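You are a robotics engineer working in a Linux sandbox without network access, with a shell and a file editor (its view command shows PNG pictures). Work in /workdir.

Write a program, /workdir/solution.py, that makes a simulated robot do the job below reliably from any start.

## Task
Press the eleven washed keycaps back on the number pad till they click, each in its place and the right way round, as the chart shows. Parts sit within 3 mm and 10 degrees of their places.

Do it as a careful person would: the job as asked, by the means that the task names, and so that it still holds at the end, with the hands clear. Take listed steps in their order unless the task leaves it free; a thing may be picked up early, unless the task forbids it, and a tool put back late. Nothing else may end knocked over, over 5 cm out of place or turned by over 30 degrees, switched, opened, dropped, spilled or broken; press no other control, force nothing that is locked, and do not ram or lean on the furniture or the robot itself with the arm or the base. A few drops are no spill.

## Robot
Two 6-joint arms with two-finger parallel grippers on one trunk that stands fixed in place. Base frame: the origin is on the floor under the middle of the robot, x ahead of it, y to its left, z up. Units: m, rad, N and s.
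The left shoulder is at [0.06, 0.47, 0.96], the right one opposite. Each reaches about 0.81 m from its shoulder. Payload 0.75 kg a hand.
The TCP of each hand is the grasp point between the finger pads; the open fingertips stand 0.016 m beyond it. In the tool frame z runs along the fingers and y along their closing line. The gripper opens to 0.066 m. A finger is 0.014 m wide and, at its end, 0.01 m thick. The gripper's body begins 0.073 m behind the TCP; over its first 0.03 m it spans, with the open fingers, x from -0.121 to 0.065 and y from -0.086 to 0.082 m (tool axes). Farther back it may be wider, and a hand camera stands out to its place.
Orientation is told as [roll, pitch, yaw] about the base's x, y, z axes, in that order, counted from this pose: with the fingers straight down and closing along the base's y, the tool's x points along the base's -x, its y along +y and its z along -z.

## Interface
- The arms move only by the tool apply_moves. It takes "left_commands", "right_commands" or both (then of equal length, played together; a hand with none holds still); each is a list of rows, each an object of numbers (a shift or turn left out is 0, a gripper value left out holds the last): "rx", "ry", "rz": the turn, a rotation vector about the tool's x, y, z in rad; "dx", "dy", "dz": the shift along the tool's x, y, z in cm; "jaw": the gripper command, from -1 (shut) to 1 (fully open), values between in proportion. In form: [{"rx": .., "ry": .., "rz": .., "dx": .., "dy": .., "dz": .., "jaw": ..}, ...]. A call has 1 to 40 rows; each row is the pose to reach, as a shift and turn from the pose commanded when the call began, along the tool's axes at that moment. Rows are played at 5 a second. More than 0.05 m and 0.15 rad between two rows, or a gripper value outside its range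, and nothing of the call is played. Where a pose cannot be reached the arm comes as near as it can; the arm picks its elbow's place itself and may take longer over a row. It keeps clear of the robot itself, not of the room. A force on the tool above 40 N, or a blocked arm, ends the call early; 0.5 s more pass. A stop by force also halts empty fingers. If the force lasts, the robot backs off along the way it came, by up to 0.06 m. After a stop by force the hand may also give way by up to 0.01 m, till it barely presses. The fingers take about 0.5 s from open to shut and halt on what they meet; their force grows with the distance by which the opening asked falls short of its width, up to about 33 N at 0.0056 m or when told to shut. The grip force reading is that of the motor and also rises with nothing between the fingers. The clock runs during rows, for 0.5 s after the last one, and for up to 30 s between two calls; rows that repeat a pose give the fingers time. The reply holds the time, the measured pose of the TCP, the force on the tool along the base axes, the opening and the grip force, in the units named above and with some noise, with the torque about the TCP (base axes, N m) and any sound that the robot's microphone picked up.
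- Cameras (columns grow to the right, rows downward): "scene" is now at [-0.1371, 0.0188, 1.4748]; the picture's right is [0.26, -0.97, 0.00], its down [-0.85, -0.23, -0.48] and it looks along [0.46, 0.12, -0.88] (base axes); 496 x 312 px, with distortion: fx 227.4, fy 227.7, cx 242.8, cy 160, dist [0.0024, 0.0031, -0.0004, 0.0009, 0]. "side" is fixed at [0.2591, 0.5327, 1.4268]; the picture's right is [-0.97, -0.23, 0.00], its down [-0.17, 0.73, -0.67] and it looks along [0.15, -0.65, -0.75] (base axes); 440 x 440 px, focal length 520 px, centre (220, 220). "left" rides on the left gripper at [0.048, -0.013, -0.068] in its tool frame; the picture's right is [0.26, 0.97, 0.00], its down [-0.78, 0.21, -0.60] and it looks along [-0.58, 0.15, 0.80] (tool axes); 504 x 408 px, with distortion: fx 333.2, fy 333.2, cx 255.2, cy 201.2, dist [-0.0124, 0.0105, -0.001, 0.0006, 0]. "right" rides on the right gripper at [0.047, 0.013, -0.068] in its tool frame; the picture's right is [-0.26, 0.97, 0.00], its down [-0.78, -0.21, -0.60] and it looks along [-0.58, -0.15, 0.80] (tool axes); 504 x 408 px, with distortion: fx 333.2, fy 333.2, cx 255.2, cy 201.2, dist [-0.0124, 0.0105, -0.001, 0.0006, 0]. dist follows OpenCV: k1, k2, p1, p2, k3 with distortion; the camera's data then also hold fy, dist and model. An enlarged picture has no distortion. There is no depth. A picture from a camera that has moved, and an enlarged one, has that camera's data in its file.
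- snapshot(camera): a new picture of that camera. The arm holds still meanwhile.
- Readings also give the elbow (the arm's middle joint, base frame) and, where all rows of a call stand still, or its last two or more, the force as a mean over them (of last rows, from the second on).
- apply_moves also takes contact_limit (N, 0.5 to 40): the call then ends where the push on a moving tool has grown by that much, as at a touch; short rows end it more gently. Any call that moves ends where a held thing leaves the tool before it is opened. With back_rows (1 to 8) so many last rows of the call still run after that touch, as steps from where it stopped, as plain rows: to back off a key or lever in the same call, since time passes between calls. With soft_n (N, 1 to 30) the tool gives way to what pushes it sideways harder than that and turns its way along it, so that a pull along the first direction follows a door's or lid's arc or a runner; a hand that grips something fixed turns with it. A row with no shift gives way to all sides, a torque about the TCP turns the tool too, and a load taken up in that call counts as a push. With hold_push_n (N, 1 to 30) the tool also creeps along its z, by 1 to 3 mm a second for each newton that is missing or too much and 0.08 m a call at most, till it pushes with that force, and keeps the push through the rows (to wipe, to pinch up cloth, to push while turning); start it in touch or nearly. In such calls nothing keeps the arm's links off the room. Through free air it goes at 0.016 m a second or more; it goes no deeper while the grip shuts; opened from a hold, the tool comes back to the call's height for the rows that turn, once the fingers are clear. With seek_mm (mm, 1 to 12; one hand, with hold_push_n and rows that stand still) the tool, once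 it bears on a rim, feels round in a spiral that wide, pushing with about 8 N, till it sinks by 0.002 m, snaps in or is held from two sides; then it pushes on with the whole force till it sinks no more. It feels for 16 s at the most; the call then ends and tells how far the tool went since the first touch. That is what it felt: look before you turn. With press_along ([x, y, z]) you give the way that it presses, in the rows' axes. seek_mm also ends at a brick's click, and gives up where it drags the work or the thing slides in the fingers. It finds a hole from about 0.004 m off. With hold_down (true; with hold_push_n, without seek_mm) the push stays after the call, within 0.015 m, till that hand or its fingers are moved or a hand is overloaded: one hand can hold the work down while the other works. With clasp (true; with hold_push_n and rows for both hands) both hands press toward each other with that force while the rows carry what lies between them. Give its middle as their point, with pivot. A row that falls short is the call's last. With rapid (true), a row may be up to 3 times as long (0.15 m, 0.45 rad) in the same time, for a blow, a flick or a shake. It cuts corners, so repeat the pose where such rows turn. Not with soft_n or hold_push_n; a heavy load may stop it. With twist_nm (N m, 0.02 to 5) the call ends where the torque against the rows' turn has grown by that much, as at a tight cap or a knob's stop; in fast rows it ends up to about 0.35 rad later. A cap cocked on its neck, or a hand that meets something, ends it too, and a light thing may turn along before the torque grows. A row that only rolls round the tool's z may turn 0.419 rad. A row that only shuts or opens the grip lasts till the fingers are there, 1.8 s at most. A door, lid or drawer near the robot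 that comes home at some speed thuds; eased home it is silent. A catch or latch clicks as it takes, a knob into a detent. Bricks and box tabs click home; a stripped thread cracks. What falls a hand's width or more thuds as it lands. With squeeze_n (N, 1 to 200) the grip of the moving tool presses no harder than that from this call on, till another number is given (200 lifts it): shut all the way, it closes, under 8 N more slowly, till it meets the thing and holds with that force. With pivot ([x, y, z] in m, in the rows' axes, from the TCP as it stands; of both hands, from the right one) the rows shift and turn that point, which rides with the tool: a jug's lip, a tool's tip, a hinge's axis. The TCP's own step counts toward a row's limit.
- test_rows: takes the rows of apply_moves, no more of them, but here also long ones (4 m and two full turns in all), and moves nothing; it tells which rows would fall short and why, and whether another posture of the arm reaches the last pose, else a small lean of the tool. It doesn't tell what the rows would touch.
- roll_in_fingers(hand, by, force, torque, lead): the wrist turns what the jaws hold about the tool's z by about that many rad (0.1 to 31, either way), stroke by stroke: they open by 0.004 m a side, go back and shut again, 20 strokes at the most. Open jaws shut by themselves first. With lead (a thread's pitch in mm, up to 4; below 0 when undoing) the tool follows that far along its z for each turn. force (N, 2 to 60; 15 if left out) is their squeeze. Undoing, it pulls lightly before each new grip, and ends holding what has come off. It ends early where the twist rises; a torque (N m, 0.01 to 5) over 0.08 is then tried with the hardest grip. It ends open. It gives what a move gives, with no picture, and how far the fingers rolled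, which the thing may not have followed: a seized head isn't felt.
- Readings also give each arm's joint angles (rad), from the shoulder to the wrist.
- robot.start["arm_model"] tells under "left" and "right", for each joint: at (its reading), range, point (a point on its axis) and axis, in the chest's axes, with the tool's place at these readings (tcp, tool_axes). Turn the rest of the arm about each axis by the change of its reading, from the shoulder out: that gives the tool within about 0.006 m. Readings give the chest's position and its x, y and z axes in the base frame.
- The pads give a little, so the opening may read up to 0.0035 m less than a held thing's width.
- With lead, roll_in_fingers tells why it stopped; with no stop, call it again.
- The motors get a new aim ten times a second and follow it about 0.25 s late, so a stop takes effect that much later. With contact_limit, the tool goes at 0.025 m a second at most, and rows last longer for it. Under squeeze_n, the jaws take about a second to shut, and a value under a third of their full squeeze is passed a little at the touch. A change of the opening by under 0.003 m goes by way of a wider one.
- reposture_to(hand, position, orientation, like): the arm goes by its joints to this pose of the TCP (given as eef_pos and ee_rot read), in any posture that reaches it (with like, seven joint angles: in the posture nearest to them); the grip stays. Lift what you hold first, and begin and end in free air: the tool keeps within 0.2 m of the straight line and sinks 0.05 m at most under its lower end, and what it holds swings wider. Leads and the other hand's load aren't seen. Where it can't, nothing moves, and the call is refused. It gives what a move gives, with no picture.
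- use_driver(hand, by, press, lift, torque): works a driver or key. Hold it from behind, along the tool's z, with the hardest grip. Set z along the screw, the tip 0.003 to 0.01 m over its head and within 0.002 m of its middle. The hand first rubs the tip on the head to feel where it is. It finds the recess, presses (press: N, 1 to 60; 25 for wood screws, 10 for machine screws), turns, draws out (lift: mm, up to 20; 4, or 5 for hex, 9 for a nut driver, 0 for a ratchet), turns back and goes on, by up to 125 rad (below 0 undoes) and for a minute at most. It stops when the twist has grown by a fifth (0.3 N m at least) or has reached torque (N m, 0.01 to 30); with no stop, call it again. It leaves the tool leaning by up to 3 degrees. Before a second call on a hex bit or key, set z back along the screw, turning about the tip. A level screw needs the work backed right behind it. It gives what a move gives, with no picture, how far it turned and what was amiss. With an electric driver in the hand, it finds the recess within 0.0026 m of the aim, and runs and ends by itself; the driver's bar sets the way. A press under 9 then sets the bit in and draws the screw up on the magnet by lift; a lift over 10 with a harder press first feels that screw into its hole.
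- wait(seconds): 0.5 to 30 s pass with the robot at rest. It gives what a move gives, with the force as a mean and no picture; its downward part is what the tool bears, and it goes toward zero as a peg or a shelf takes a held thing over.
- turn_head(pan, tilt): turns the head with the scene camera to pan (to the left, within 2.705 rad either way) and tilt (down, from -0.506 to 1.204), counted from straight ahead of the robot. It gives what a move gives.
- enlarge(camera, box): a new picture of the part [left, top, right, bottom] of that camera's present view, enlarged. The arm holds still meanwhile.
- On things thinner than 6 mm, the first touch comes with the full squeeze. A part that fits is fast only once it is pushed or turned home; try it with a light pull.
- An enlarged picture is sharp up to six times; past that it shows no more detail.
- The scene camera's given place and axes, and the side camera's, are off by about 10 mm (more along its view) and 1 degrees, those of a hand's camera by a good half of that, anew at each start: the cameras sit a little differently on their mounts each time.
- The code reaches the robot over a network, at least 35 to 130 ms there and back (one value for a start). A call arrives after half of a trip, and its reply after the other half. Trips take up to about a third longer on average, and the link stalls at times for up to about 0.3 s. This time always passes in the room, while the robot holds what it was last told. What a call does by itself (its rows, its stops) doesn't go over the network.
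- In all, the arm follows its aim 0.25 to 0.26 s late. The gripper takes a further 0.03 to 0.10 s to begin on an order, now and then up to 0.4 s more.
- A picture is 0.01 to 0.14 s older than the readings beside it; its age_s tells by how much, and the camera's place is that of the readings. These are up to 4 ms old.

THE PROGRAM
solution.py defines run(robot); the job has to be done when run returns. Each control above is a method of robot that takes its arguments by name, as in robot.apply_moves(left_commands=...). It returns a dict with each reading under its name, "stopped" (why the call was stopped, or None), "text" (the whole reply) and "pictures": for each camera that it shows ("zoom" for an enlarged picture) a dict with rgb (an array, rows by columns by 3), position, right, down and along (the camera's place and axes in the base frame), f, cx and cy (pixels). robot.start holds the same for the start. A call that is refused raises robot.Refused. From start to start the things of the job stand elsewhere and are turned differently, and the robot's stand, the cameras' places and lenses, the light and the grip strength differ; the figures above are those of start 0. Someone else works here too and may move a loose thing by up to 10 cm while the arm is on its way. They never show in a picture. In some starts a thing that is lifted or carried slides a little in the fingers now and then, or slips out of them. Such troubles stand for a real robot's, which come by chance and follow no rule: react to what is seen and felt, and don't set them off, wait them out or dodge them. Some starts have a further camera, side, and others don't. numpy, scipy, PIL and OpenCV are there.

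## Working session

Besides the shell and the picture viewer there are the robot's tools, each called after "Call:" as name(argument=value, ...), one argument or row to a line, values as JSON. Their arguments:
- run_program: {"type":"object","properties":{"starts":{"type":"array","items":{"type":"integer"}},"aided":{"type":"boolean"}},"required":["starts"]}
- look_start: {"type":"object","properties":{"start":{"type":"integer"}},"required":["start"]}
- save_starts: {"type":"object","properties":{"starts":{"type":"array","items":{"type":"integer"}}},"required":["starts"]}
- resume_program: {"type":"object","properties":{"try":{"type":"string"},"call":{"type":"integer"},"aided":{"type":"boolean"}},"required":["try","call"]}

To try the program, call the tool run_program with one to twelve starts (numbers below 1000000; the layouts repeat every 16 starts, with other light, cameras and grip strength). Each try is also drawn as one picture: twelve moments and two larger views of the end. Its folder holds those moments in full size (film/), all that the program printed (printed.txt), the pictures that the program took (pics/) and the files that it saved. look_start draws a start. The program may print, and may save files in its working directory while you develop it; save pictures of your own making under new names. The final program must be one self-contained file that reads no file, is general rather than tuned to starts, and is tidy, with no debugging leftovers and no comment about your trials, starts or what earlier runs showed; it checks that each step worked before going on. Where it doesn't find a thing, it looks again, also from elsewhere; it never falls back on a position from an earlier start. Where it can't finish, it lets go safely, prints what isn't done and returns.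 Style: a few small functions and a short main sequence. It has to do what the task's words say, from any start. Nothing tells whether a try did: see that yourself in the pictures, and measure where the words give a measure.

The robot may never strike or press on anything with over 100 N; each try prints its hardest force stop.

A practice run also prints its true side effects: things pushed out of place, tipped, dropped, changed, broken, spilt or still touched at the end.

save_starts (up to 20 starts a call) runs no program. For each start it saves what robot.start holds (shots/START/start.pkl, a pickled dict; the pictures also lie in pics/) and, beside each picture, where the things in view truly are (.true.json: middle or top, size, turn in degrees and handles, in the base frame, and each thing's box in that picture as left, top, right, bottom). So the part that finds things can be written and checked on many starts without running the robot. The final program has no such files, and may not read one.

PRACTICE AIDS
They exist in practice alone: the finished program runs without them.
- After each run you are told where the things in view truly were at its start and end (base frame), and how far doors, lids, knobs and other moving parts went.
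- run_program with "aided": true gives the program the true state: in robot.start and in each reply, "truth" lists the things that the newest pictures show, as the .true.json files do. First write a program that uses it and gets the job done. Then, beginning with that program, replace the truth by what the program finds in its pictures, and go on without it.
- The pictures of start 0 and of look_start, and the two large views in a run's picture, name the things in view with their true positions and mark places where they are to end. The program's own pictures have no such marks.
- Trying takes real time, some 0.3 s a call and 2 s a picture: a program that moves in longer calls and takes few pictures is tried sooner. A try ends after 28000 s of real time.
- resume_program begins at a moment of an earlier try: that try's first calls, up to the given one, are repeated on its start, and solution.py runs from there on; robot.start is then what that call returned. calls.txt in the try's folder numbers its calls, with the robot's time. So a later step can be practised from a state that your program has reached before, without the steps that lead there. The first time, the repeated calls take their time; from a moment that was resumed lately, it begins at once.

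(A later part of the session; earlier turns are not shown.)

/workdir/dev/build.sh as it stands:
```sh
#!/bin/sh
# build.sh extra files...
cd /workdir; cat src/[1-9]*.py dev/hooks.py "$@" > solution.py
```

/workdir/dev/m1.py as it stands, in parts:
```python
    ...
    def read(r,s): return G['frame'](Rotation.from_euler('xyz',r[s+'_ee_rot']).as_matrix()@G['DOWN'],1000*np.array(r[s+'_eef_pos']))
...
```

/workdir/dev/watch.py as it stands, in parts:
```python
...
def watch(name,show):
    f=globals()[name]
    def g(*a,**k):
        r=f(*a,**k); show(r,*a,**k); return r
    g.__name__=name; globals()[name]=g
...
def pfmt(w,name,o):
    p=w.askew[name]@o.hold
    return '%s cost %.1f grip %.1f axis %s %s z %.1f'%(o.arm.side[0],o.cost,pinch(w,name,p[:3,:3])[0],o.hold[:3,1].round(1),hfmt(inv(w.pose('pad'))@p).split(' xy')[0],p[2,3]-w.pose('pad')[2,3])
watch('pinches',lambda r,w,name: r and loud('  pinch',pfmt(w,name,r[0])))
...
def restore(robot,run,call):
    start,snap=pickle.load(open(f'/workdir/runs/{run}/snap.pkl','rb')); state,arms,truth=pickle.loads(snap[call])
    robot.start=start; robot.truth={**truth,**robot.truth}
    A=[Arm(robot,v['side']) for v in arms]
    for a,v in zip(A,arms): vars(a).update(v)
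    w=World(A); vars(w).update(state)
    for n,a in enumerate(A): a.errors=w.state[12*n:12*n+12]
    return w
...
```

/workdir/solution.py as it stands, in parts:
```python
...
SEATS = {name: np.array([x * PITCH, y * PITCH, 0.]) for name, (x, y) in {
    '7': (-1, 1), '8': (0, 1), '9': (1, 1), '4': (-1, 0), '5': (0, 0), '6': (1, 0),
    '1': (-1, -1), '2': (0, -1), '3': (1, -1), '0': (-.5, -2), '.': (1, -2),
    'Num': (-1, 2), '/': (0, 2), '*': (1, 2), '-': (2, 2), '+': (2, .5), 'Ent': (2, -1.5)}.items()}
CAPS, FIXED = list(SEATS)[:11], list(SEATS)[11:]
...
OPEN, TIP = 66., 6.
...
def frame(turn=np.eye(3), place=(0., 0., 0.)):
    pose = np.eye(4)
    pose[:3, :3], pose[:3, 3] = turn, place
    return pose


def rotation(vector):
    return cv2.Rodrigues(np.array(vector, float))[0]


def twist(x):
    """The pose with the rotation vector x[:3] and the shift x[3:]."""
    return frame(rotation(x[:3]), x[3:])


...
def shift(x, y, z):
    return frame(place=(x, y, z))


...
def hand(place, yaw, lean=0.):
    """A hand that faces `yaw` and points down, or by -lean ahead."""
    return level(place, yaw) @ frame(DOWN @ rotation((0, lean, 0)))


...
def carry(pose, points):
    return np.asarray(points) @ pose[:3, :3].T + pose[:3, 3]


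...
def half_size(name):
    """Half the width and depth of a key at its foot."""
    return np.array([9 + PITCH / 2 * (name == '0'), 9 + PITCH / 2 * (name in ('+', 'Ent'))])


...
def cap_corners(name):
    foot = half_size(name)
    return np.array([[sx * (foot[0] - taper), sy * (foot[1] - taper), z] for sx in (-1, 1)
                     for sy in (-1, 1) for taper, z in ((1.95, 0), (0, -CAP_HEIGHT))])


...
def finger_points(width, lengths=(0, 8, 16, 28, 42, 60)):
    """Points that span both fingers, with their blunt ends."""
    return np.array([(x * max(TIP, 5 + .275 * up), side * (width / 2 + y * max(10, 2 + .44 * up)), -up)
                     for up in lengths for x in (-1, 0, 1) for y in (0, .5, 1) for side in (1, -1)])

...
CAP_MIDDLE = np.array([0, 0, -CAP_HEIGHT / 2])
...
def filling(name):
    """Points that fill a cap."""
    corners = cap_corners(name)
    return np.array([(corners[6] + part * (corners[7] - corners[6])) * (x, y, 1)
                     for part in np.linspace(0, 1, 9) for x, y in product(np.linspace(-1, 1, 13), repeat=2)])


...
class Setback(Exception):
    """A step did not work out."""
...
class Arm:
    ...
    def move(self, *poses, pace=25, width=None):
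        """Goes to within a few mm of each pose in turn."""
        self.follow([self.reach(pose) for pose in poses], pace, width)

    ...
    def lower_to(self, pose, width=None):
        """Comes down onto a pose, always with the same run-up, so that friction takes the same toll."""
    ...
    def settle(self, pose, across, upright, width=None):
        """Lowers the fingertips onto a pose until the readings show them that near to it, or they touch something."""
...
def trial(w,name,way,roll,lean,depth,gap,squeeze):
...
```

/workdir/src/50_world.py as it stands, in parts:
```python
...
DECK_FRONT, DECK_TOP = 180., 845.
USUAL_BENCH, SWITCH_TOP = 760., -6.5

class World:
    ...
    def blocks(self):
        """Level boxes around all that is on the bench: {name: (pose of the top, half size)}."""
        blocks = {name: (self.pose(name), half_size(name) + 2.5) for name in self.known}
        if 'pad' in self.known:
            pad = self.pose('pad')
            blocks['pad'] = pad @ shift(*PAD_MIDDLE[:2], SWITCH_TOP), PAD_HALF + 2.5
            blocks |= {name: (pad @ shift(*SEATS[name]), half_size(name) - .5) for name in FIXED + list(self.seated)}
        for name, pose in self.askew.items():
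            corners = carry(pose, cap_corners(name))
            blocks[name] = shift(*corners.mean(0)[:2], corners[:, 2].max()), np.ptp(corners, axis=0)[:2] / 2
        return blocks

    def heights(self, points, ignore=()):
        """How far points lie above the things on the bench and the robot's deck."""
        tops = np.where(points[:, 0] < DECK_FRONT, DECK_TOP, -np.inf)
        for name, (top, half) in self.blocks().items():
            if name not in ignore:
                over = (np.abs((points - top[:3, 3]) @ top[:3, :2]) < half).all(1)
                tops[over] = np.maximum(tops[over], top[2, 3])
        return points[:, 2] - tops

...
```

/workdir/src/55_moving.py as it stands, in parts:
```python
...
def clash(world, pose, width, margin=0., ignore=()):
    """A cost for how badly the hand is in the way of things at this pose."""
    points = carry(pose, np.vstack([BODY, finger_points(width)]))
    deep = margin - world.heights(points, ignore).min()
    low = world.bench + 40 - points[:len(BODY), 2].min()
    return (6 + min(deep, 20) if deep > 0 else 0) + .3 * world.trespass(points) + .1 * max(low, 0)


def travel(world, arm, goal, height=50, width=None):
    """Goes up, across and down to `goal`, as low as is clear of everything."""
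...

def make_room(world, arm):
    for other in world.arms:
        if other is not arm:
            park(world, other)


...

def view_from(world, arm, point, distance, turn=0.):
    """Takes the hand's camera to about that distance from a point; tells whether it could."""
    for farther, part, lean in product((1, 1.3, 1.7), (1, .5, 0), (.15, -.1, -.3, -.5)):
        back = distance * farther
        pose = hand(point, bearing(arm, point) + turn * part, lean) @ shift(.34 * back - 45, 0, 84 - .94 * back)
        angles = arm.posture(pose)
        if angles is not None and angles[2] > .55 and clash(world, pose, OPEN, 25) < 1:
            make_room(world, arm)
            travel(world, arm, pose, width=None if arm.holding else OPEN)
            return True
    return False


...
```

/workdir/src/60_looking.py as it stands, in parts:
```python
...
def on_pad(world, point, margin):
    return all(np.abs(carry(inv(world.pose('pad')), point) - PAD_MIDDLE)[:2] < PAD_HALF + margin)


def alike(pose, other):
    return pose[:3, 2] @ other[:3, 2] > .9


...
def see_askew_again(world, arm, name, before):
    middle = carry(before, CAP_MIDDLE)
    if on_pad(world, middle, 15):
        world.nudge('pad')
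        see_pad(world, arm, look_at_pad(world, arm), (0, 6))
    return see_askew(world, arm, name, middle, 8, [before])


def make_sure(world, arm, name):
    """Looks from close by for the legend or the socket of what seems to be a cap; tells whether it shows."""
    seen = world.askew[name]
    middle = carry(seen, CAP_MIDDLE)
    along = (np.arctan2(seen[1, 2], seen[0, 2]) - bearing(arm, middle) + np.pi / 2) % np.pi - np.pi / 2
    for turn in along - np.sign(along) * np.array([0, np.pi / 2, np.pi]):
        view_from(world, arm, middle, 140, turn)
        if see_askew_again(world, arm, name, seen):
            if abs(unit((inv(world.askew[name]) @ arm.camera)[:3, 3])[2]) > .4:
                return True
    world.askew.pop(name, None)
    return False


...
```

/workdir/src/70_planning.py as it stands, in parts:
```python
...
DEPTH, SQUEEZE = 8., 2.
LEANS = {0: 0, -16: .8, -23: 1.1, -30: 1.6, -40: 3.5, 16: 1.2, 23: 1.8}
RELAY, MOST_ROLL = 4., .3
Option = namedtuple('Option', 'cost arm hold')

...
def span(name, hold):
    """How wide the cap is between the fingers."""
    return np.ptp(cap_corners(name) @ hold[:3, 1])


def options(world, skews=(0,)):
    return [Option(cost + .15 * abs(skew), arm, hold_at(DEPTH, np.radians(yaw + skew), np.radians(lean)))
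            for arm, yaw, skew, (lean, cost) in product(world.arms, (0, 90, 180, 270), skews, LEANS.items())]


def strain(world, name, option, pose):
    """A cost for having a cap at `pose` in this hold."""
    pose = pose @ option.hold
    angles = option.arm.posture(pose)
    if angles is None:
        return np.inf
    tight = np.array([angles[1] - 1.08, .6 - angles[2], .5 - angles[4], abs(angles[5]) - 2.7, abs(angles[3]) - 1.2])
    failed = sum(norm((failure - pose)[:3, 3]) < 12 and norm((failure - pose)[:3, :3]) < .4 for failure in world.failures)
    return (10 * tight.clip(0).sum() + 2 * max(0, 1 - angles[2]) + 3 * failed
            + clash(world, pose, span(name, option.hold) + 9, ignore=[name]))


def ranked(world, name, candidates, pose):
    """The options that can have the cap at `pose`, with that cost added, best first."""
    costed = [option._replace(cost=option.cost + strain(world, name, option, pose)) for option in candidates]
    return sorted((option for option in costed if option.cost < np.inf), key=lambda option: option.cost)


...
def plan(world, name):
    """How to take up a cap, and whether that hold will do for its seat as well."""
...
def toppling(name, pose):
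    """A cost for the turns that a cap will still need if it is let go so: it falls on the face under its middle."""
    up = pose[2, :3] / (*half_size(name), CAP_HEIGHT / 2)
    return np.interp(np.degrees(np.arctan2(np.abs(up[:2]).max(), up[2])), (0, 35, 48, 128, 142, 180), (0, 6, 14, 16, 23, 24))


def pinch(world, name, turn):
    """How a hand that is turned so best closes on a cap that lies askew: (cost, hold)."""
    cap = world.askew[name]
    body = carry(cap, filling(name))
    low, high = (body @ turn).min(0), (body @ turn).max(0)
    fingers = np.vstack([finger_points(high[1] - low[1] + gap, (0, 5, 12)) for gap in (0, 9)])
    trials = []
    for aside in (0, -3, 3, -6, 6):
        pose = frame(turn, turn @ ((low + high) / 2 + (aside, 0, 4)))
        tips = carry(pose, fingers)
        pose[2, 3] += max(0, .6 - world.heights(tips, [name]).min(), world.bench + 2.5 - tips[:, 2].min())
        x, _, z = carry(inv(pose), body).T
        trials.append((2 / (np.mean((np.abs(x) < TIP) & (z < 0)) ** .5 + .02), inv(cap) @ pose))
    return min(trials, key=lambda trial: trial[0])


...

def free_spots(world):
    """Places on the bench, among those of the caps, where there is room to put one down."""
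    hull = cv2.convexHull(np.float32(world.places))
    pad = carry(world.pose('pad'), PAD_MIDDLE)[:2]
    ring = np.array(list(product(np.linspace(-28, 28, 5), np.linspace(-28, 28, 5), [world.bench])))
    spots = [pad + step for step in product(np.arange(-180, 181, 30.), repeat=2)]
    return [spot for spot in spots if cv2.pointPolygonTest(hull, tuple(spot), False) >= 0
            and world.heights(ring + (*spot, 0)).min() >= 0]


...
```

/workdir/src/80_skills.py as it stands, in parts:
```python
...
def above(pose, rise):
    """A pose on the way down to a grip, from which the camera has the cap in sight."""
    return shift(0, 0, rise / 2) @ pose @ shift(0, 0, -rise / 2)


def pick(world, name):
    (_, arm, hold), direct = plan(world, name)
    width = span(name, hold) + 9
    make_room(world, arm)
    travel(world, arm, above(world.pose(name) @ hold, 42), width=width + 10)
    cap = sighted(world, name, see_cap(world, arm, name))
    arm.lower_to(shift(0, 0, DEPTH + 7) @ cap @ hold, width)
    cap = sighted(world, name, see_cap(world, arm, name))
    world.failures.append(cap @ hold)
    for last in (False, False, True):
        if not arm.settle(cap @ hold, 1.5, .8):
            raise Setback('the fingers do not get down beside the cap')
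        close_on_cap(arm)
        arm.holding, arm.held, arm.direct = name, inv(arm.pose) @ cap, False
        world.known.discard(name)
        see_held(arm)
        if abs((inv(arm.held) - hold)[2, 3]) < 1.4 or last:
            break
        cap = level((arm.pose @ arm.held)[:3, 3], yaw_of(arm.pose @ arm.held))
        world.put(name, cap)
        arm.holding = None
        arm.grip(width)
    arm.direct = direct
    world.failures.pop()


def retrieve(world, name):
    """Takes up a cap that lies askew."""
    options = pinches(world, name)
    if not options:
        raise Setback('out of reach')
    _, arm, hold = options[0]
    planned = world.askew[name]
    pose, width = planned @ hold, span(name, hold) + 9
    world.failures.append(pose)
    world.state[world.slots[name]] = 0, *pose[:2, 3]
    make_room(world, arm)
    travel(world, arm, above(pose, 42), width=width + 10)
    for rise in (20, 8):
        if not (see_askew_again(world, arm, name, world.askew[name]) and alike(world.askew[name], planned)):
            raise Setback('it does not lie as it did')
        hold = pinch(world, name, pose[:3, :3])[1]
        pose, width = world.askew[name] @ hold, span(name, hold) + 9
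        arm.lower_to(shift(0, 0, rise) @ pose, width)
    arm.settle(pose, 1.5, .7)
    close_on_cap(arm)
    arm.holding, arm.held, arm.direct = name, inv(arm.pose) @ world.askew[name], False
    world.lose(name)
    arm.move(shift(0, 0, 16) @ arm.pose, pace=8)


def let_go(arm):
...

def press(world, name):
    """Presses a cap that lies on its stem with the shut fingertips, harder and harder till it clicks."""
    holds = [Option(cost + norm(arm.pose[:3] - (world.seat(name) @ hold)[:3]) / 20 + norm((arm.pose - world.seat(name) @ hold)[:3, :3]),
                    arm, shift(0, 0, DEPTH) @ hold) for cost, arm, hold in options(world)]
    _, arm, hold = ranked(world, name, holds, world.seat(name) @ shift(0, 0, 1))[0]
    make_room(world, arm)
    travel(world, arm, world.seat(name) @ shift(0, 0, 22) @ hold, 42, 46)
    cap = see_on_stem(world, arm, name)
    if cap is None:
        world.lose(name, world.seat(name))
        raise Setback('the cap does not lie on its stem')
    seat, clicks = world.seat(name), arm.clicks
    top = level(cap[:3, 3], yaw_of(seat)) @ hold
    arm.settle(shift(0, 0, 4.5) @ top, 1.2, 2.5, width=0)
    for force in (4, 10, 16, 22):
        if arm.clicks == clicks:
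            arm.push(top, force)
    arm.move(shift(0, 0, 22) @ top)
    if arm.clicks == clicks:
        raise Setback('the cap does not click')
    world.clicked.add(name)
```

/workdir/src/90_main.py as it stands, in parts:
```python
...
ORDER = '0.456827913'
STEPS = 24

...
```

```bash
cd /workdir && python3 - <<'E'
def edit(p,*pairs):
    s=open(p).read()
    for a,b in pairs:
        assert s.count(a)==1,(p,a,s.count(a)); s=s.replace(a,b)
    open(p,'w').write(s)
def cut(p,a,b,new):
    s=open(p).read(); i=s.index(a); j=s.index(b,i); open(p,'w').write(s[:i]+new+s[j:])
edit('src/50_world.py',
("USUAL_BENCH, SWITCH_TOP = 760., -6.5","USUAL_BENCH, SWITCH_TOP, STEM_TOP = 760., -11.5, -7.3"),
('''            blocks |= {name: (pad @ shift(*SEATS[name]), half_size(name) - .5) for name in FIXED + list(self.seated)}
''','''            for name, (x, y, _) in SEATS.items():
                if name in FIXED or name in self.seated:
                    blocks[name] = pad @ shift(x, y, 0), half_size(name) - .5
                else:
                    blocks[name, 'stem'] = pad @ shift(x, y, STEM_TOP), np.full(2, 3.5)
'''),
('''        for name, (top, half) in self.blocks().items():
            if name not in ignore:
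''','''        low, high = points.min(0), points.max(0)
        for name, (top, half) in self.blocks().items():
            if name not in ignore and norm((top[:3, 3].clip(low, high) - top[:3, 3])[:2]) < norm(half):
'''))
edit('src/55_moving.py',
("def view_from(world, arm, point, distance, turn=0.):","def view_from(world, arm, point, distance, turn=0., leans=(.15, -.1, -.3, -.5)):"),
("(1, .5, 0), (.15, -.1, -.3, -.5)):","(1, .5, 0), leans):"))
edit('src/60_looking.py',
("        view_from(world, arm, middle, 140, turn)\n","        view_from(world, arm, middle, 140, turn, (-.4, -.25))\n"))
edit('src/70_planning.py',
("RELAY, MOST_ROLL = 4., .3\nOption = namedtuple('Option', 'cost arm hold')","RELAY, ROLLS = 4., (0, .17, -.17, .33, -.33)\nOption = namedtuple('Option', 'cost arm hold gap', defaults=[9])"),
('''    tight = np.array([angles[1] - 1.08, .6 - angles[2], .5 - angles[4], abs(angles[5]) - 2.7, abs(angles[3]) - 1.2])
    failed = sum(norm((failure - pose)[:3, 3]) < 12 and norm((failure - pose)[:3, :3]) < .4 for failure in world.failures)
    return (10 * tight.clip(0).sum() + 2 * max(0, 1 - angles[2]) + 3 * failed
            + clash(world, pose, span(name, option.hold) + 9, ignore=[name]))
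''','''    tight = np.array([angles[1] - 1.08, .6 - angles[2], .5 - angles[4], abs(angles[5]) - 2.7, abs(angles[3]) - 1.2])
    failed = np.sum([(abs(failure[:3, 1] @ pose[:3, 1]) > .93, norm((failure - pose)[:3, :3]) < .4)
                     for failure in world.failures if norm((failure - pose)[:3, 3]) < 15])
    return (10 * tight.clip(0).sum() + 2 * max(0, 1 - angles[2]) + 2 * failed
            + clash(world, pose, span(name, option.hold) + option.gap, ignore=[name]))
'''))
cut('src/70_planning.py','def pinch(world','def free_spots','''def firmness(name, hold):
    """By how many mm a cap can slide out of a hold before the fingers come to a steep face or an edge."""
    x, y, z = carry(inv(hold), filling(name)).T
    slides = np.arange(9)
    between = (np.abs(x) < TIP - 1) & (z < -slides[:, None])
    widths = np.where(between, y, -99).max(1) - np.where(between, y, 99).min(1)
    return (np.clip(1 - (widths[0] - widths - .4 * slides) / 2, 0, 1) * (widths > 4))[1:].sum()


def pinch(world, name, turn):
    """How a hand that is turned so best closes on a cap that lies askew, as an option without an arm."""
    cap = world.askew[name]
    body = carry(cap, cap_corners(name)) @ turn
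    steps = np.array([[(aside, 0, depth) for depth in np.arange(5, -12, -.75)] for aside in (0, -3, 3, -6, 6)])
    places = ((body.min(0) + body.max(0)) / 2 + steps) @ turn.T
    trials = []
    for gap, cost in ((9, 0), (5, 1.5)):
        fingers = np.vstack([finger_points(np.ptp(body[:, 1]) + part * gap, (0, 6)) for part in (0, 1)])
        tips = places[:, :, None] + fingers @ turn.T
        room = np.minimum(world.heights(tips.reshape(-1, 3), [name]).reshape(tips.shape[:3]),
                          tips[..., 2] - world.bench - 2).min(2)
        for row, clear in zip(places, room > .3):
            hold = inv(cap) @ frame(turn, row[clear.argmax() if clear.any() else -1])
            off_middle = abs(carry(inv(hold), CAP_MIDDLE)[0])
            trials.append(Option(cost + off_middle / 6 + 60 / (firmness(name, hold) + 1), None, hold, gap))
    return min(trials, key=lambda trial: trial.cost)


def pinches(world, name):
    """The holds in which a cap that lies askew can be taken up and turned toward upright, best first."""
    cap, found = world.askew[name], []
    lines = [axis for axis in cap[:3, :3].T if abs(axis[2]) < .85]
    lines += list(world.pose('pad')[:3, :2].T) * on_pad(world, cap[:3, 3], 15)
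    for line, side, roll, (lean, cost) in product(lines, (1, -1), ROLLS, LEANS.items()):
        turn = (hand((0, 0, 0), np.arctan2(-side * line[0], side * line[1]))[:3, :3]
                @ rotation((roll, 0, 0)) @ rotation((0, np.radians(lean), 0)))
        option = pinch(world, name, turn)
        skew = np.arccos(np.abs(option.hold[:3, 1]).max().clip(0, 1))
        rest = min(toppling(name, hand((0, 0, 0), 0, np.radians(lean)) @ inv(option.hold)) for lean in LEANS)
        cost = option.cost + cost / 2 + 3 * abs(roll) + 6 * skew + rest / 2
        found += [option._replace(cost=cost, arm=arm) for arm in world.arms]
    return ranked(world, name, found, cap)


''')
cut('src/80_skills.py','def retrieve(world','    arm.settle(pose, 1.5, .7)','''def retrieve(world, name):
    """Takes up a cap that lies askew."""
    holds, planned = pinches(world, name), world.askew[name]
    if not holds:
        raise Setback('out of reach')
    _, arm, hold, gap = holds[0]
    pose = planned @ hold
    world.failures.append(pose)
    world.state[world.slots[name]] = 0, *pose[:2, 3]
    make_room(world, arm)
    travel(world, arm, above(pose, 42), width=span(name, hold) + 22)
    for rise, wider in ((22, 12), (8, 0)):
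        if not (see_askew_again(world, arm, name, world.askew[name]) and alike(world.askew[name], planned)):
            raise Setback('it does not lie as it did')
        _, _, hold, gap = pinch(world, name, pose[:3, :3])
        pose = world.askew[name] @ hold
        arm.lower_to(above(pose, rise), span(name, hold) + gap + wider)
''')
edit('src/80_skills.py',
("    (_, arm, hold), direct = plan(world, name)\n    width = span(name, hold) + 9","    (_, arm, hold, gap), direct = plan(world, name)\n    width = span(name, hold) + gap"),
("    arm.move(shift(0, 0, 16) @ arm.pose, pace=8)\n","    arm.move(shift(0, 0, 16) @ arm.pose, pace=8)\n    world.failures.clear()\n"))
cut('src/80_skills.py','def press(world','    make_room(world, arm)\n    travel(world, arm, world.seat(name)','''def pressing(world, name):
    """How best to bring the fingertips onto a cap that lies on its stem: (arm, hold)."""
    seat, holds = world.seat(name) @ shift(0, 0, 1), []
    for cost, arm, hold, gap in options(world, (0, 45)):
        hold = shift(0, 0, DEPTH) @ hold
        change = (arm.pose - seat @ hold)[:3]
        holds.append(Option(min(cost, 3 + cost / 4) + norm(change) / 20 + norm(change[:, :3]), arm, hold))
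    for _, arm, hold, _ in ranked(world, name, holds, seat):
        return arm, hold
    raise Setback('out of reach')


def press(world, name):
    """Presses a cap that lies on its stem with the shut fingertips, harder and harder till it clicks."""
    arm, hold = pressing(world, name)
''')
edit('src/80_skills.py',
('''    if arm.clicks == clicks:
        raise Setback('the cap does not click')
    world.clicked.add(name)
''','''    if arm.clicks == clicks and sum(arm.clicks for arm in world.arms) <= len(world.clicked):
        world.failures.append(top)
        raise Setback('the cap does not click')
    world.clicked.add(name)
    world.failures.clear()
'''))
edit('src/90_main.py',("STEPS = 24","STEPS = 40"))
edit('dev/watch.py',("o.cost,pinch(w,name,p[:3,:3])[0]","o.cost,firmness(name,o.hold)"),("'%s cost %.1f grip %.1f axis","'%s gap %d cost %.1f firm %.1f axis"),("(o.arm.side[0],o.cost","(o.arm.side[0],o.gap,o.cost"))
E
cat > dev/q11.py <<'E'
"""plans pinches for made-up states, with the world of a snapshot"""
import sys,time; sys.path.insert(0,'/workdir/dev'); from rq import *
G={'__name__':'x'}; exec(open('solution.py').read(),G); globals().update({k:v for k,v in G.items() if k not in('load','calls','__name__')})
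class Rb:
    truth={}
w=restore(Rb(),'023_start28',499); pad=w.pose('pad')
def state(c,rx,yaw=0): return w.seat('6')@shift(*c)@twist([0,0,np.radians(yaw),0,0,0])@twist([np.radians(rx),0,0,0,0,0])@shift(*-CAP_MIDDLE)
for lab,S in (('sunk41',state((0,-9,-6),41)),('t14',state((0,-10,-4),14)),('t100',state((0,-12,-4),100)),('t98diag',state((3,-11,-5),98,35)),('t140',state((0,-9,-6),140)),('t180',state((0,-10,-5),180)),('bench side',state((100,0,-21),100)),('bench flip',state((100,0,-23),180))):
    w.askew={'6':S}; w.failures=[]; print(lab)
    for k in range(3):
        t=time.time(); o=pinches(w,'6')[0]; print('   ',pfmt(w,'6',o),'%.1fs'%(time.time()-t)); w.failures.append(S@o.hold)
        if 'bench' in lab: break
E
sh dev/build.sh dev/watch.py; OMP_NUM_THREADS=1 python3 dev/q11.py
```

```text
sunk41
    r gap 9 cost 17.8 firm 2.9 axis [-1.  0.  0.] yaw 90 lean -23 roll 0 z 0.8 4.0s
    r gap 9 cost 20.0 firm 2.9 axis [ 1. -0.  0.] yaw -90 lean 23 roll -0 z 0.8 3.2s
    r gap 9 cost 23.8 firm 2.9 axis [-1.  0.  0.] yaw 90 lean -23 roll 0 z 0.8 3.2s
t14
    r gap 9 cost 32.6 firm 1.3 axis [-0.  -0.9  0.4] yaw 176 lean -23 roll 10 z -1.3 2.5s
    r gap 9 cost 34.9 firm 1.3 axis [-0.   0.9 -0.4] yaw -4 lean 23 roll -10 z -1.3 2.9s
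    r gap 9 cost 37.5 firm 1.3 axis [-0.  -0.9  0.4] yaw 172 lean -39 roll 10 z 0.2 2.7s
t100
    r gap 9 cost 20.2 firm 3.0 axis [1. 0. 0.] yaw -90 lean 16 roll -0 z 2.4 2.5s
    r gap 9 cost 24.2 firm 3.0 axis [1. 0. 0.] yaw -90 lean 16 roll -0 z 2.4 3.0s
    r gap 9 cost 24.9 firm 3.9 axis [-0.   0.3  0.9] yaw 172 lean -39 roll 10 z 0.4 2.5s
t98diag
    r gap 9 cost 26.1 firm 2.0 axis [ 1.   0.2 -0. ] yaw -52 lean 16 roll 10 z 0.4 2.4s
    r gap 9 cost 30.1 firm 2.0 axis [ 1.   0.2 -0. ] yaw -52 lean 16 roll 10 z 0.4 2.4s
    r gap 9 cost 33.9 firm 2.0 axis [-1.  -0.2  0. ] yaw 128 lean -16 roll -10 z 0.4 2.4s
t140
    r gap 9 cost 19.6 firm 5.0 axis [1. 0. 0.] yaw -90 lean 23 roll 0 z 0.3 3.1s
    r gap 9 cost 21.7 firm 5.0 axis [-1. -0. -0.] yaw 90 lean -23 roll -0 z 0.3 3.1s
    r gap 9 cost 25.6 firm 5.0 axis [1. 0. 0.] yaw -90 lean 23 roll 0 z 0.3 3.0s
t180
    l gap 9 cost 26.0 firm 3.0 axis [-1.  0.  0.] yaw 90 lean -40 roll -0 z 0.6 2.5s
    l gap 9 cost 30.0 firm 3.0 axis [-1.  0.  0.] yaw 90 lean -40 roll -0 z 0.6 2.4s
    r gap 9 cost 30.0 firm 2.0 axis [-0.  1.  0.] yaw -180 lean -40 roll -0 z 1.3 2.4s
bench side
    r gap 9 cost 10.0 firm 8.0 axis [1. 0. 0.] yaw -90 lean 23 roll -0 z -24.3 0.6s
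bench flip
    r gap 9 cost 16.0 firm 8.0 axis [1. 0. 0.] yaw -90 lean 23 roll 0 z -24.1 0.6s
```

```bash
cd /workdir && ls src dev out | head -100 && wc -l src/*.py
```

```text
dev:
a3.py
a4.py
a4b.py
a4c.py
a5.py
a6.py
build.sh
capcal.py
d1.py
d2.py
d3.py
e1.py
e2.py
e3.py
e4.py
e5.py
e6.py
e7.py
e8.py
f1.py
fingcal.py
h1.py
h2.py
h3.py
h4.py
h5.py
h6.py
hecal.py
hooks.py
kin.py
lg.py
lib0.py
lint.py
m1.py
mkleg.py
mont.py
ov.py
padcal.py
plot.py
q1.py
q10.py
q11.py
q2.py
q3.py
q4.py
q5.py
q6.py
q7.py
q8.py
q9.py
r1.py
r2.py
r3.py
replay.py
rp.py
rq.py
t_ik.py
t_ik2.py
t_vis.py
watch.py
x1.py
x10.py
x11.py
x12.py
x13.py
x2.py
x3.py
x4.py
x5.py
x5lib.py
x6.py
x7.py
x8.py
x9.py
xlib.py

out:
a.txt
a1.png
a2.png
askew_new.pkl
b.txt
c.txt
cache_019_start4.pkl
cache_020_start12.pkl
cache_020_start4.pkl
final_v1.py
h.png
h3.txt
h6_12.txt
h6_4.txt
held_016_start7.png
held_016_start8.png
ink.pkl
leg.pkl
m.png
m2.png
m3.png
s.png
   32 src/10_head.py
   70 src/15_legends.py
   98 src/20_geometry.py
  282 src/30_vision.py
  198 src/35_shapes.py
  219 src/40_arm.py
  123 src/50_world.py
   85 src/55_moving.py
  257 src/60_looking.py
  157 src/70_planning.py
  183 src/80_skills.py
   90 src/90_main.py
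 1794 total
```

```bash
cd /workdir && cat src/10_head.py src/20_geometry.py src/70_planning.py
```

```text
"""Press the eleven keycaps back onto the number pad.

Lengths are in mm. A pose is a 4x4 matrix. A cap's frame lies in the middle of its top face and the
pad's frame over key 5 at the height of the key tops, both with y toward the top of the legends and
z up. A hand's frame lies between its fingertips, with the tool's axes.
"""
import base64
import re
from collections import namedtuple
from contextlib import suppress
from functools import cache
from itertools import combinations, product

import cv2
import numpy as np
from numpy.lib.stride_tricks import sliding_window_view
from numpy.linalg import inv, norm
from scipy.sparse import csr_matrix
from scipy.spatial.transform import Rotation

PITCH = 19.05
SEATS = {name: np.array([x * PITCH, y * PITCH, 0.]) for name, (x, y) in {
    '7': (-1, 1), '8': (0, 1), '9': (1, 1), '4': (-1, 0), '5': (0, 0), '6': (1, 0),
    '1': (-1, -1), '2': (0, -1), '3': (1, -1), '0': (-.5, -2), '.': (1, -2),
    'Num': (-1, 2), '/': (0, 2), '*': (1, 2), '-': (2, 2), '+': (2, .5), 'Ent': (2, -1.5)}.items()}
CAPS, FIXED = list(SEATS)[:11], list(SEATS)[11:]
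CAP_HEIGHT, PAD_HEIGHT = 11.5, 29.
STEM_MIDDLE = np.array([0., 0., -9.])
PAD_MIDDLE, PAD_HALF = np.array([9.5, 3., 0.]), np.array([46., 60.])
OPEN, TIP = 66., 6.
DOWN = np.diag([-1., 1., -1.])

# ---------------------------------------------------------------- geometry

def frame(turn=np.eye(3), place=(0., 0., 0.)):
    pose = np.eye(4)
    pose[:3, :3], pose[:3, 3] = turn, place
    return pose


def rotation(vector):
    return cv2.Rodrigues(np.array(vector, float))[0]


def twist(x):
    """The pose with the rotation vector x[:3] and the shift x[3:]."""
    return frame(rotation(x[:3]), x[3:])


def untwist(pose):
    return np.r_[Rotation.from_matrix(pose[:3, :3]).as_rotvec(), pose[:3, 3]]


def shift(x, y, z):
    return frame(place=(x, y, z))


def level(place, yaw):
    return twist(np.r_[0, 0, yaw, place])


def hand(place, yaw, lean=0.):
    """A hand that faces `yaw` and points down, or by -lean ahead."""
    return level(place, yaw) @ frame(DOWN @ rotation((0, lean, 0)))


def at_height(pose, z):
    """The same pose, raised to z if it is lower."""
    return shift(0, 0, max(0, z - pose[2, 3])) @ pose


def tilt_of(pose):
    return np.arccos(np.clip(pose[2, 2], -1, 1))


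def yaw_of(pose):
    return np.arctan2(pose[1, 0], pose[0, 0])


def wrapped(angle):
    return (angle + np.pi) % (2 * np.pi) - np.pi


def angle_about(axis, start, end):
    """The turn about an axis that takes one direction to another."""
    return np.arctan2(np.linalg.det([axis, start, end]), start @ end - (start @ axis) * (end @ axis))


def carry(pose, points):
    return np.asarray(points) @ pose[:3, :3].T + pose[:3, 3]


def spread(turn, place):
    """The covariance of a pose that is off by about that many degrees and mm."""
    return np.diag(np.r_[np.radians(np.ones(3) * turn), np.ones(3) * place] ** 2)


def adjoint(pose):
    """Carries a small twist from the frame `pose` over to the frame in which `pose` is given."""
    turn = pose[:3, :3]
    return np.block([[turn, np.zeros((3, 3))], [np.cross(pose[:3, 3], turn.T).T, turn]])


def half_size(name):
    """Half the width and depth of a key at its foot."""
    return np.array([9 + PITCH / 2 * (name == '0'), 9 + PITCH / 2 * (name in ('+', 'Ent'))])


def rectangle(pose, half):
    return carry(pose, [(x * half[0], y * half[1], 0) for x in (-1, 1) for y in (-1, 1)])


def cap_corners(name):
    foot = half_size(name)
    return np.array([[sx * (foot[0] - taper), sy * (foot[1] - taper), z] for sx in (-1, 1)
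                     for sy in (-1, 1) for taper, z in ((1.95, 0), (0, -CAP_HEIGHT))])


def finger_corners(width, side, length):
    """The wedge that ends a finger: four corners at its tip, then four that far up."""
    return np.array([[edge * (5.03 + .275 * up) - .06 * up, side * (width / 2 + out), -up]
                     for up in (0, length) for edge in (1, -1)
                     for out in (.06 + .097 * up, 1.76 + .44 * up)])


def finger_points(width, lengths=(0, 8, 16, 28, 42, 60)):
    """Points that span both fingers, with their blunt ends."""
    return np.array([(x * max(TIP, 5 + .275 * up), side * (width / 2 + y * max(10, 2 + .44 * up)), -up)
                     for up in lengths for x in (-1, 0, 1) for y in (0, .5, 1) for side in (1, -1)])

# ---------------------------------------------------------------- planning

DEPTH, SQUEEZE = 8., 2.
LEANS = {0: 0, -16: .8, -23: 1.1, -30: 1.6, -40: 3.5, 16: 1.2, 23: 1.8}
RELAY, ROLLS = 4., (0, .17, -.17, .33, -.33)
Option = namedtuple('Option', 'cost arm hold gap', defaults=[9])


def hold_at(depth, yaw, lean):
    """The hand's pose on a cap, with the lowest part of the fingertips over the cap's middle."""
    return hand((0, 0, -depth), yaw, lean) @ shift(TIP * np.sign(lean), 0, 0)


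def span(name, hold):
    """How wide the cap is between the fingers."""
    return np.ptp(cap_corners(name) @ hold[:3, 1])


def options(world, skews=(0,)):
    return [Option(cost + .15 * abs(skew), arm, hold_at(DEPTH, np.radians(yaw + skew), np.radians(lean)))
            for arm, yaw, skew, (lean, cost) in product(world.arms, (0, 90, 180, 270), skews, LEANS.items())]


def strain(world, name, option, pose):
    """A cost for having a cap at `pose` in this hold."""
    pose = pose @ option.hold
    angles = option.arm.posture(pose)
    if angles is None:
        return np.inf
    tight = np.array([angles[1] - 1.08, .6 - angles[2], .5 - angles[4], abs(angles[5]) - 2.7, abs(angles[3]) - 1.2])
    failed = np.sum([(abs(failure[:3, 1] @ pose[:3, 1]) > .93, norm((failure - pose)[:3, :3]) < .4)
                     for failure in world.failures if norm((failure - pose)[:3, 3]) < 15])
    return (10 * tight.clip(0).sum() + 2 * max(0, 1 - angles[2]) + 2 * failed
            + clash(world, pose, span(name, option.hold) + option.gap, ignore=[name]))


def ranked(world, name, candidates, pose):
    """The options that can have the cap at `pose`, with that cost added, best first."""
    costed = [option._replace(cost=option.cost + strain(world, name, option, pose)) for option in candidates]
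    return sorted((option for option in costed if option.cost < np.inf), key=lambda option: option.cost)


def release_height(world, name, hold):
    """How near to its seat the hand can take a cap before the fingers meet the keys around it."""
    tips = carry(world.seat(name) @ hold, finger_points(span(name, hold) + 3, (0, 5)))
    return max(6.5, .8 - world.heights(tips).min())


def placings(world, name):
    """The holds in which a cap can be brought to its seat, best first."""
    drops = [option._replace(cost=option.cost + (release_height(world, name, option.hold) > 8) * (.5 + 3 * (name == '0')))
             for option in options(world)]
    return ranked(world, name, drops, world.seat(name) @ shift(0, 0, DEPTH + 1))


def plan(world, name):
    """How to take up a cap, and whether that hold will do for its seat as well."""
    placing, here = placings(world, name), world.pose(name)
    routes = [(option.cost, option, True) for option in ranked(world, name, placing, here)[:1]]
    if placing and not (routes and routes[0][0] < placing[0].cost + RELAY):
        routes += [(option.cost + placing[0].cost + RELAY, option, False)
                   for option in ranked(world, name, options(world, (0, -18, 18, -36, 36)), here)[:1]]
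    if not routes:
        raise Setback('out of reach')
    return min(routes, key=lambda route: route[0])[1:]


def toppling(name, pose):
    """A cost for the turns that a cap will still need if it is let go so: it falls on the face under its middle."""
    up = pose[2, :3] / (*half_size(name), CAP_HEIGHT / 2)
    return np.interp(np.degrees(np.arctan2(np.abs(up[:2]).max(), up[2])), (0, 35, 48, 128, 142, 180), (0, 6, 14, 16, 23, 24))


def firmness(name, hold):
    """By how many mm a cap can slide out of a hold before the fingers come to a steep face or an edge."""
    x, y, z = carry(inv(hold), filling(name)).T
    slides = np.arange(9)
    between = (np.abs(x) < TIP - 1) & (z < -slides[:, None])
    widths = np.where(between, y, -99).max(1) - np.where(between, y, 99).min(1)
    return (np.clip(1 - (widths[0] - widths - .4 * slides) / 2, 0, 1) * (widths > 4))[1:].sum()


def pinch(world, name, turn):
    """How a hand that is turned so best closes on a cap that lies askew, as an option without an arm."""
    cap = world.askew[name]
    body = carry(cap, cap_corners(name)) @ turn
    steps = np.array([[(aside, 0, depth) for depth in np.arange(5, -12, -.75)] for aside in (0, -3, 3, -6, 6)])
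    places = ((body.min(0) + body.max(0)) / 2 + steps) @ turn.T
    trials = []
    for gap, cost in ((9, 0), (5, 1.5)):
        fingers = np.vstack([finger_points(np.ptp(body[:, 1]) + part * gap, (0, 6)) for part in (0, 1)])
        tips = places[:, :, None] + fingers @ turn.T
        room = np.minimum(world.heights(tips.reshape(-1, 3), [name]).reshape(tips.shape[:3]),
                          tips[..., 2] - world.bench - 2).min(2)
        for row, clear in zip(places, room > .3):
            hold = inv(cap) @ frame(turn, row[clear.argmax() if clear.any() else -1])
            off_middle = abs(carry(inv(hold), CAP_MIDDLE)[0])
            trials.append(Option(cost + off_middle / 6 + 60 / (firmness(name, hold) + 1), None, hold, gap))
    return min(trials, key=lambda trial: trial.cost)


def pinches(world, name):
    """The holds in which a cap that lies askew can be taken up and turned toward upright, best first."""
    cap, found = world.askew[name], []
    lines = [axis for axis in cap[:3, :3].T if abs(axis[2]) < .85]
    lines += list(world.pose('pad')[:3, :2].T) * on_pad(world, cap[:3, 3], 15)
    for line, side, roll, (lean, cost) in product(lines, (1, -1), ROLLS, LEANS.items()):
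        turn = (hand((0, 0, 0), np.arctan2(-side * line[0], side * line[1]))[:3, :3]
                @ rotation((roll, 0, 0)) @ rotation((0, np.radians(lean), 0)))
        option = pinch(world, name, turn)
        skew = np.arccos(np.abs(option.hold[:3, 1]).max().clip(0, 1))
        rest = min(toppling(name, hand((0, 0, 0), 0, np.radians(lean)) @ inv(option.hold)) for lean in LEANS)
        cost = option.cost + cost / 2 + 3 * abs(roll) + 6 * skew + rest / 2
        found += [option._replace(cost=cost, arm=arm) for arm in world.arms]
    return ranked(world, name, found, cap)


def free_spots(world):
    """Places on the bench, among those of the caps, where there is room to put one down."""
    hull = cv2.convexHull(np.float32(world.places))
    pad = carry(world.pose('pad'), PAD_MIDDLE)[:2]
    ring = np.array(list(product(np.linspace(-28, 28, 5), np.linspace(-28, 28, 5), [world.bench])))
    spots = [pad + step for step in product(np.arange(-180, 181, 30.), repeat=2)]
    return [spot for spot in spots if cv2.pointPolygonTest(hull, tuple(spot), False) >= 0
            and world.heights(ring + (*spot, 0)).min() >= 0]


def standing(world, arm, spot, yaw, lean):
    """The pose of the held cap just over a spot of the bench, for a hand that stands so."""
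    tips = hand((0, 0, 0), yaw, lean)
    cap = tips @ arm.held
    lowest = min(carry(cap, cap_corners(arm.holding))[:, 2].min(), carry(tips, finger_points(arm.width, [0]))[:, 2].min())
    return shift(*spot - cap[:2, 3], world.bench + 1 - lowest) @ cap


def resting_place(world, arm):
    """Where best to stand the held cap, so that it can be taken up again for its seat."""
    name, held = arm.holding, Option(0, arm, inv(arm.held))
    placing, seat = placings(world, name)[:8], world.seat(name)[:2, 3]
    leans = {np.radians(lean): cost / 2 + toppling(name, hand((0, 0, 0), 0, np.radians(lean)) @ arm.held)
             for lean, cost in LEANS.items()}
    trials = sorted(((cost + (norm(spot - arm.pose[:2, 3]) + norm(spot - seat)) / 100, spot, lean)
                     for spot in free_spots(world) for lean, cost in leans.items()), key=lambda trial: trial[0])
    best = np.inf, None
    for (cost, spot, lean), yaw in product(trials, np.radians(np.arange(0, 360, 30))):
        if cost + placing[0].cost + .5 > best[0]:
            break
        there = standing(world, arm, spot, yaw, lean)
        cost += strain(world, name, held, there)
        if cost + placing[0].cost < best[0]:
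            onward = ranked(world, name, placing, level((*spot, world.bench + CAP_HEIGHT), yaw_of(there)))
            best = min(best, (cost + (onward[0].cost if onward else 30), there), key=lambda trial: trial[0])
    if best[1] is None:
        raise Setback('there is no room to put the cap down')
    return best[1]
```

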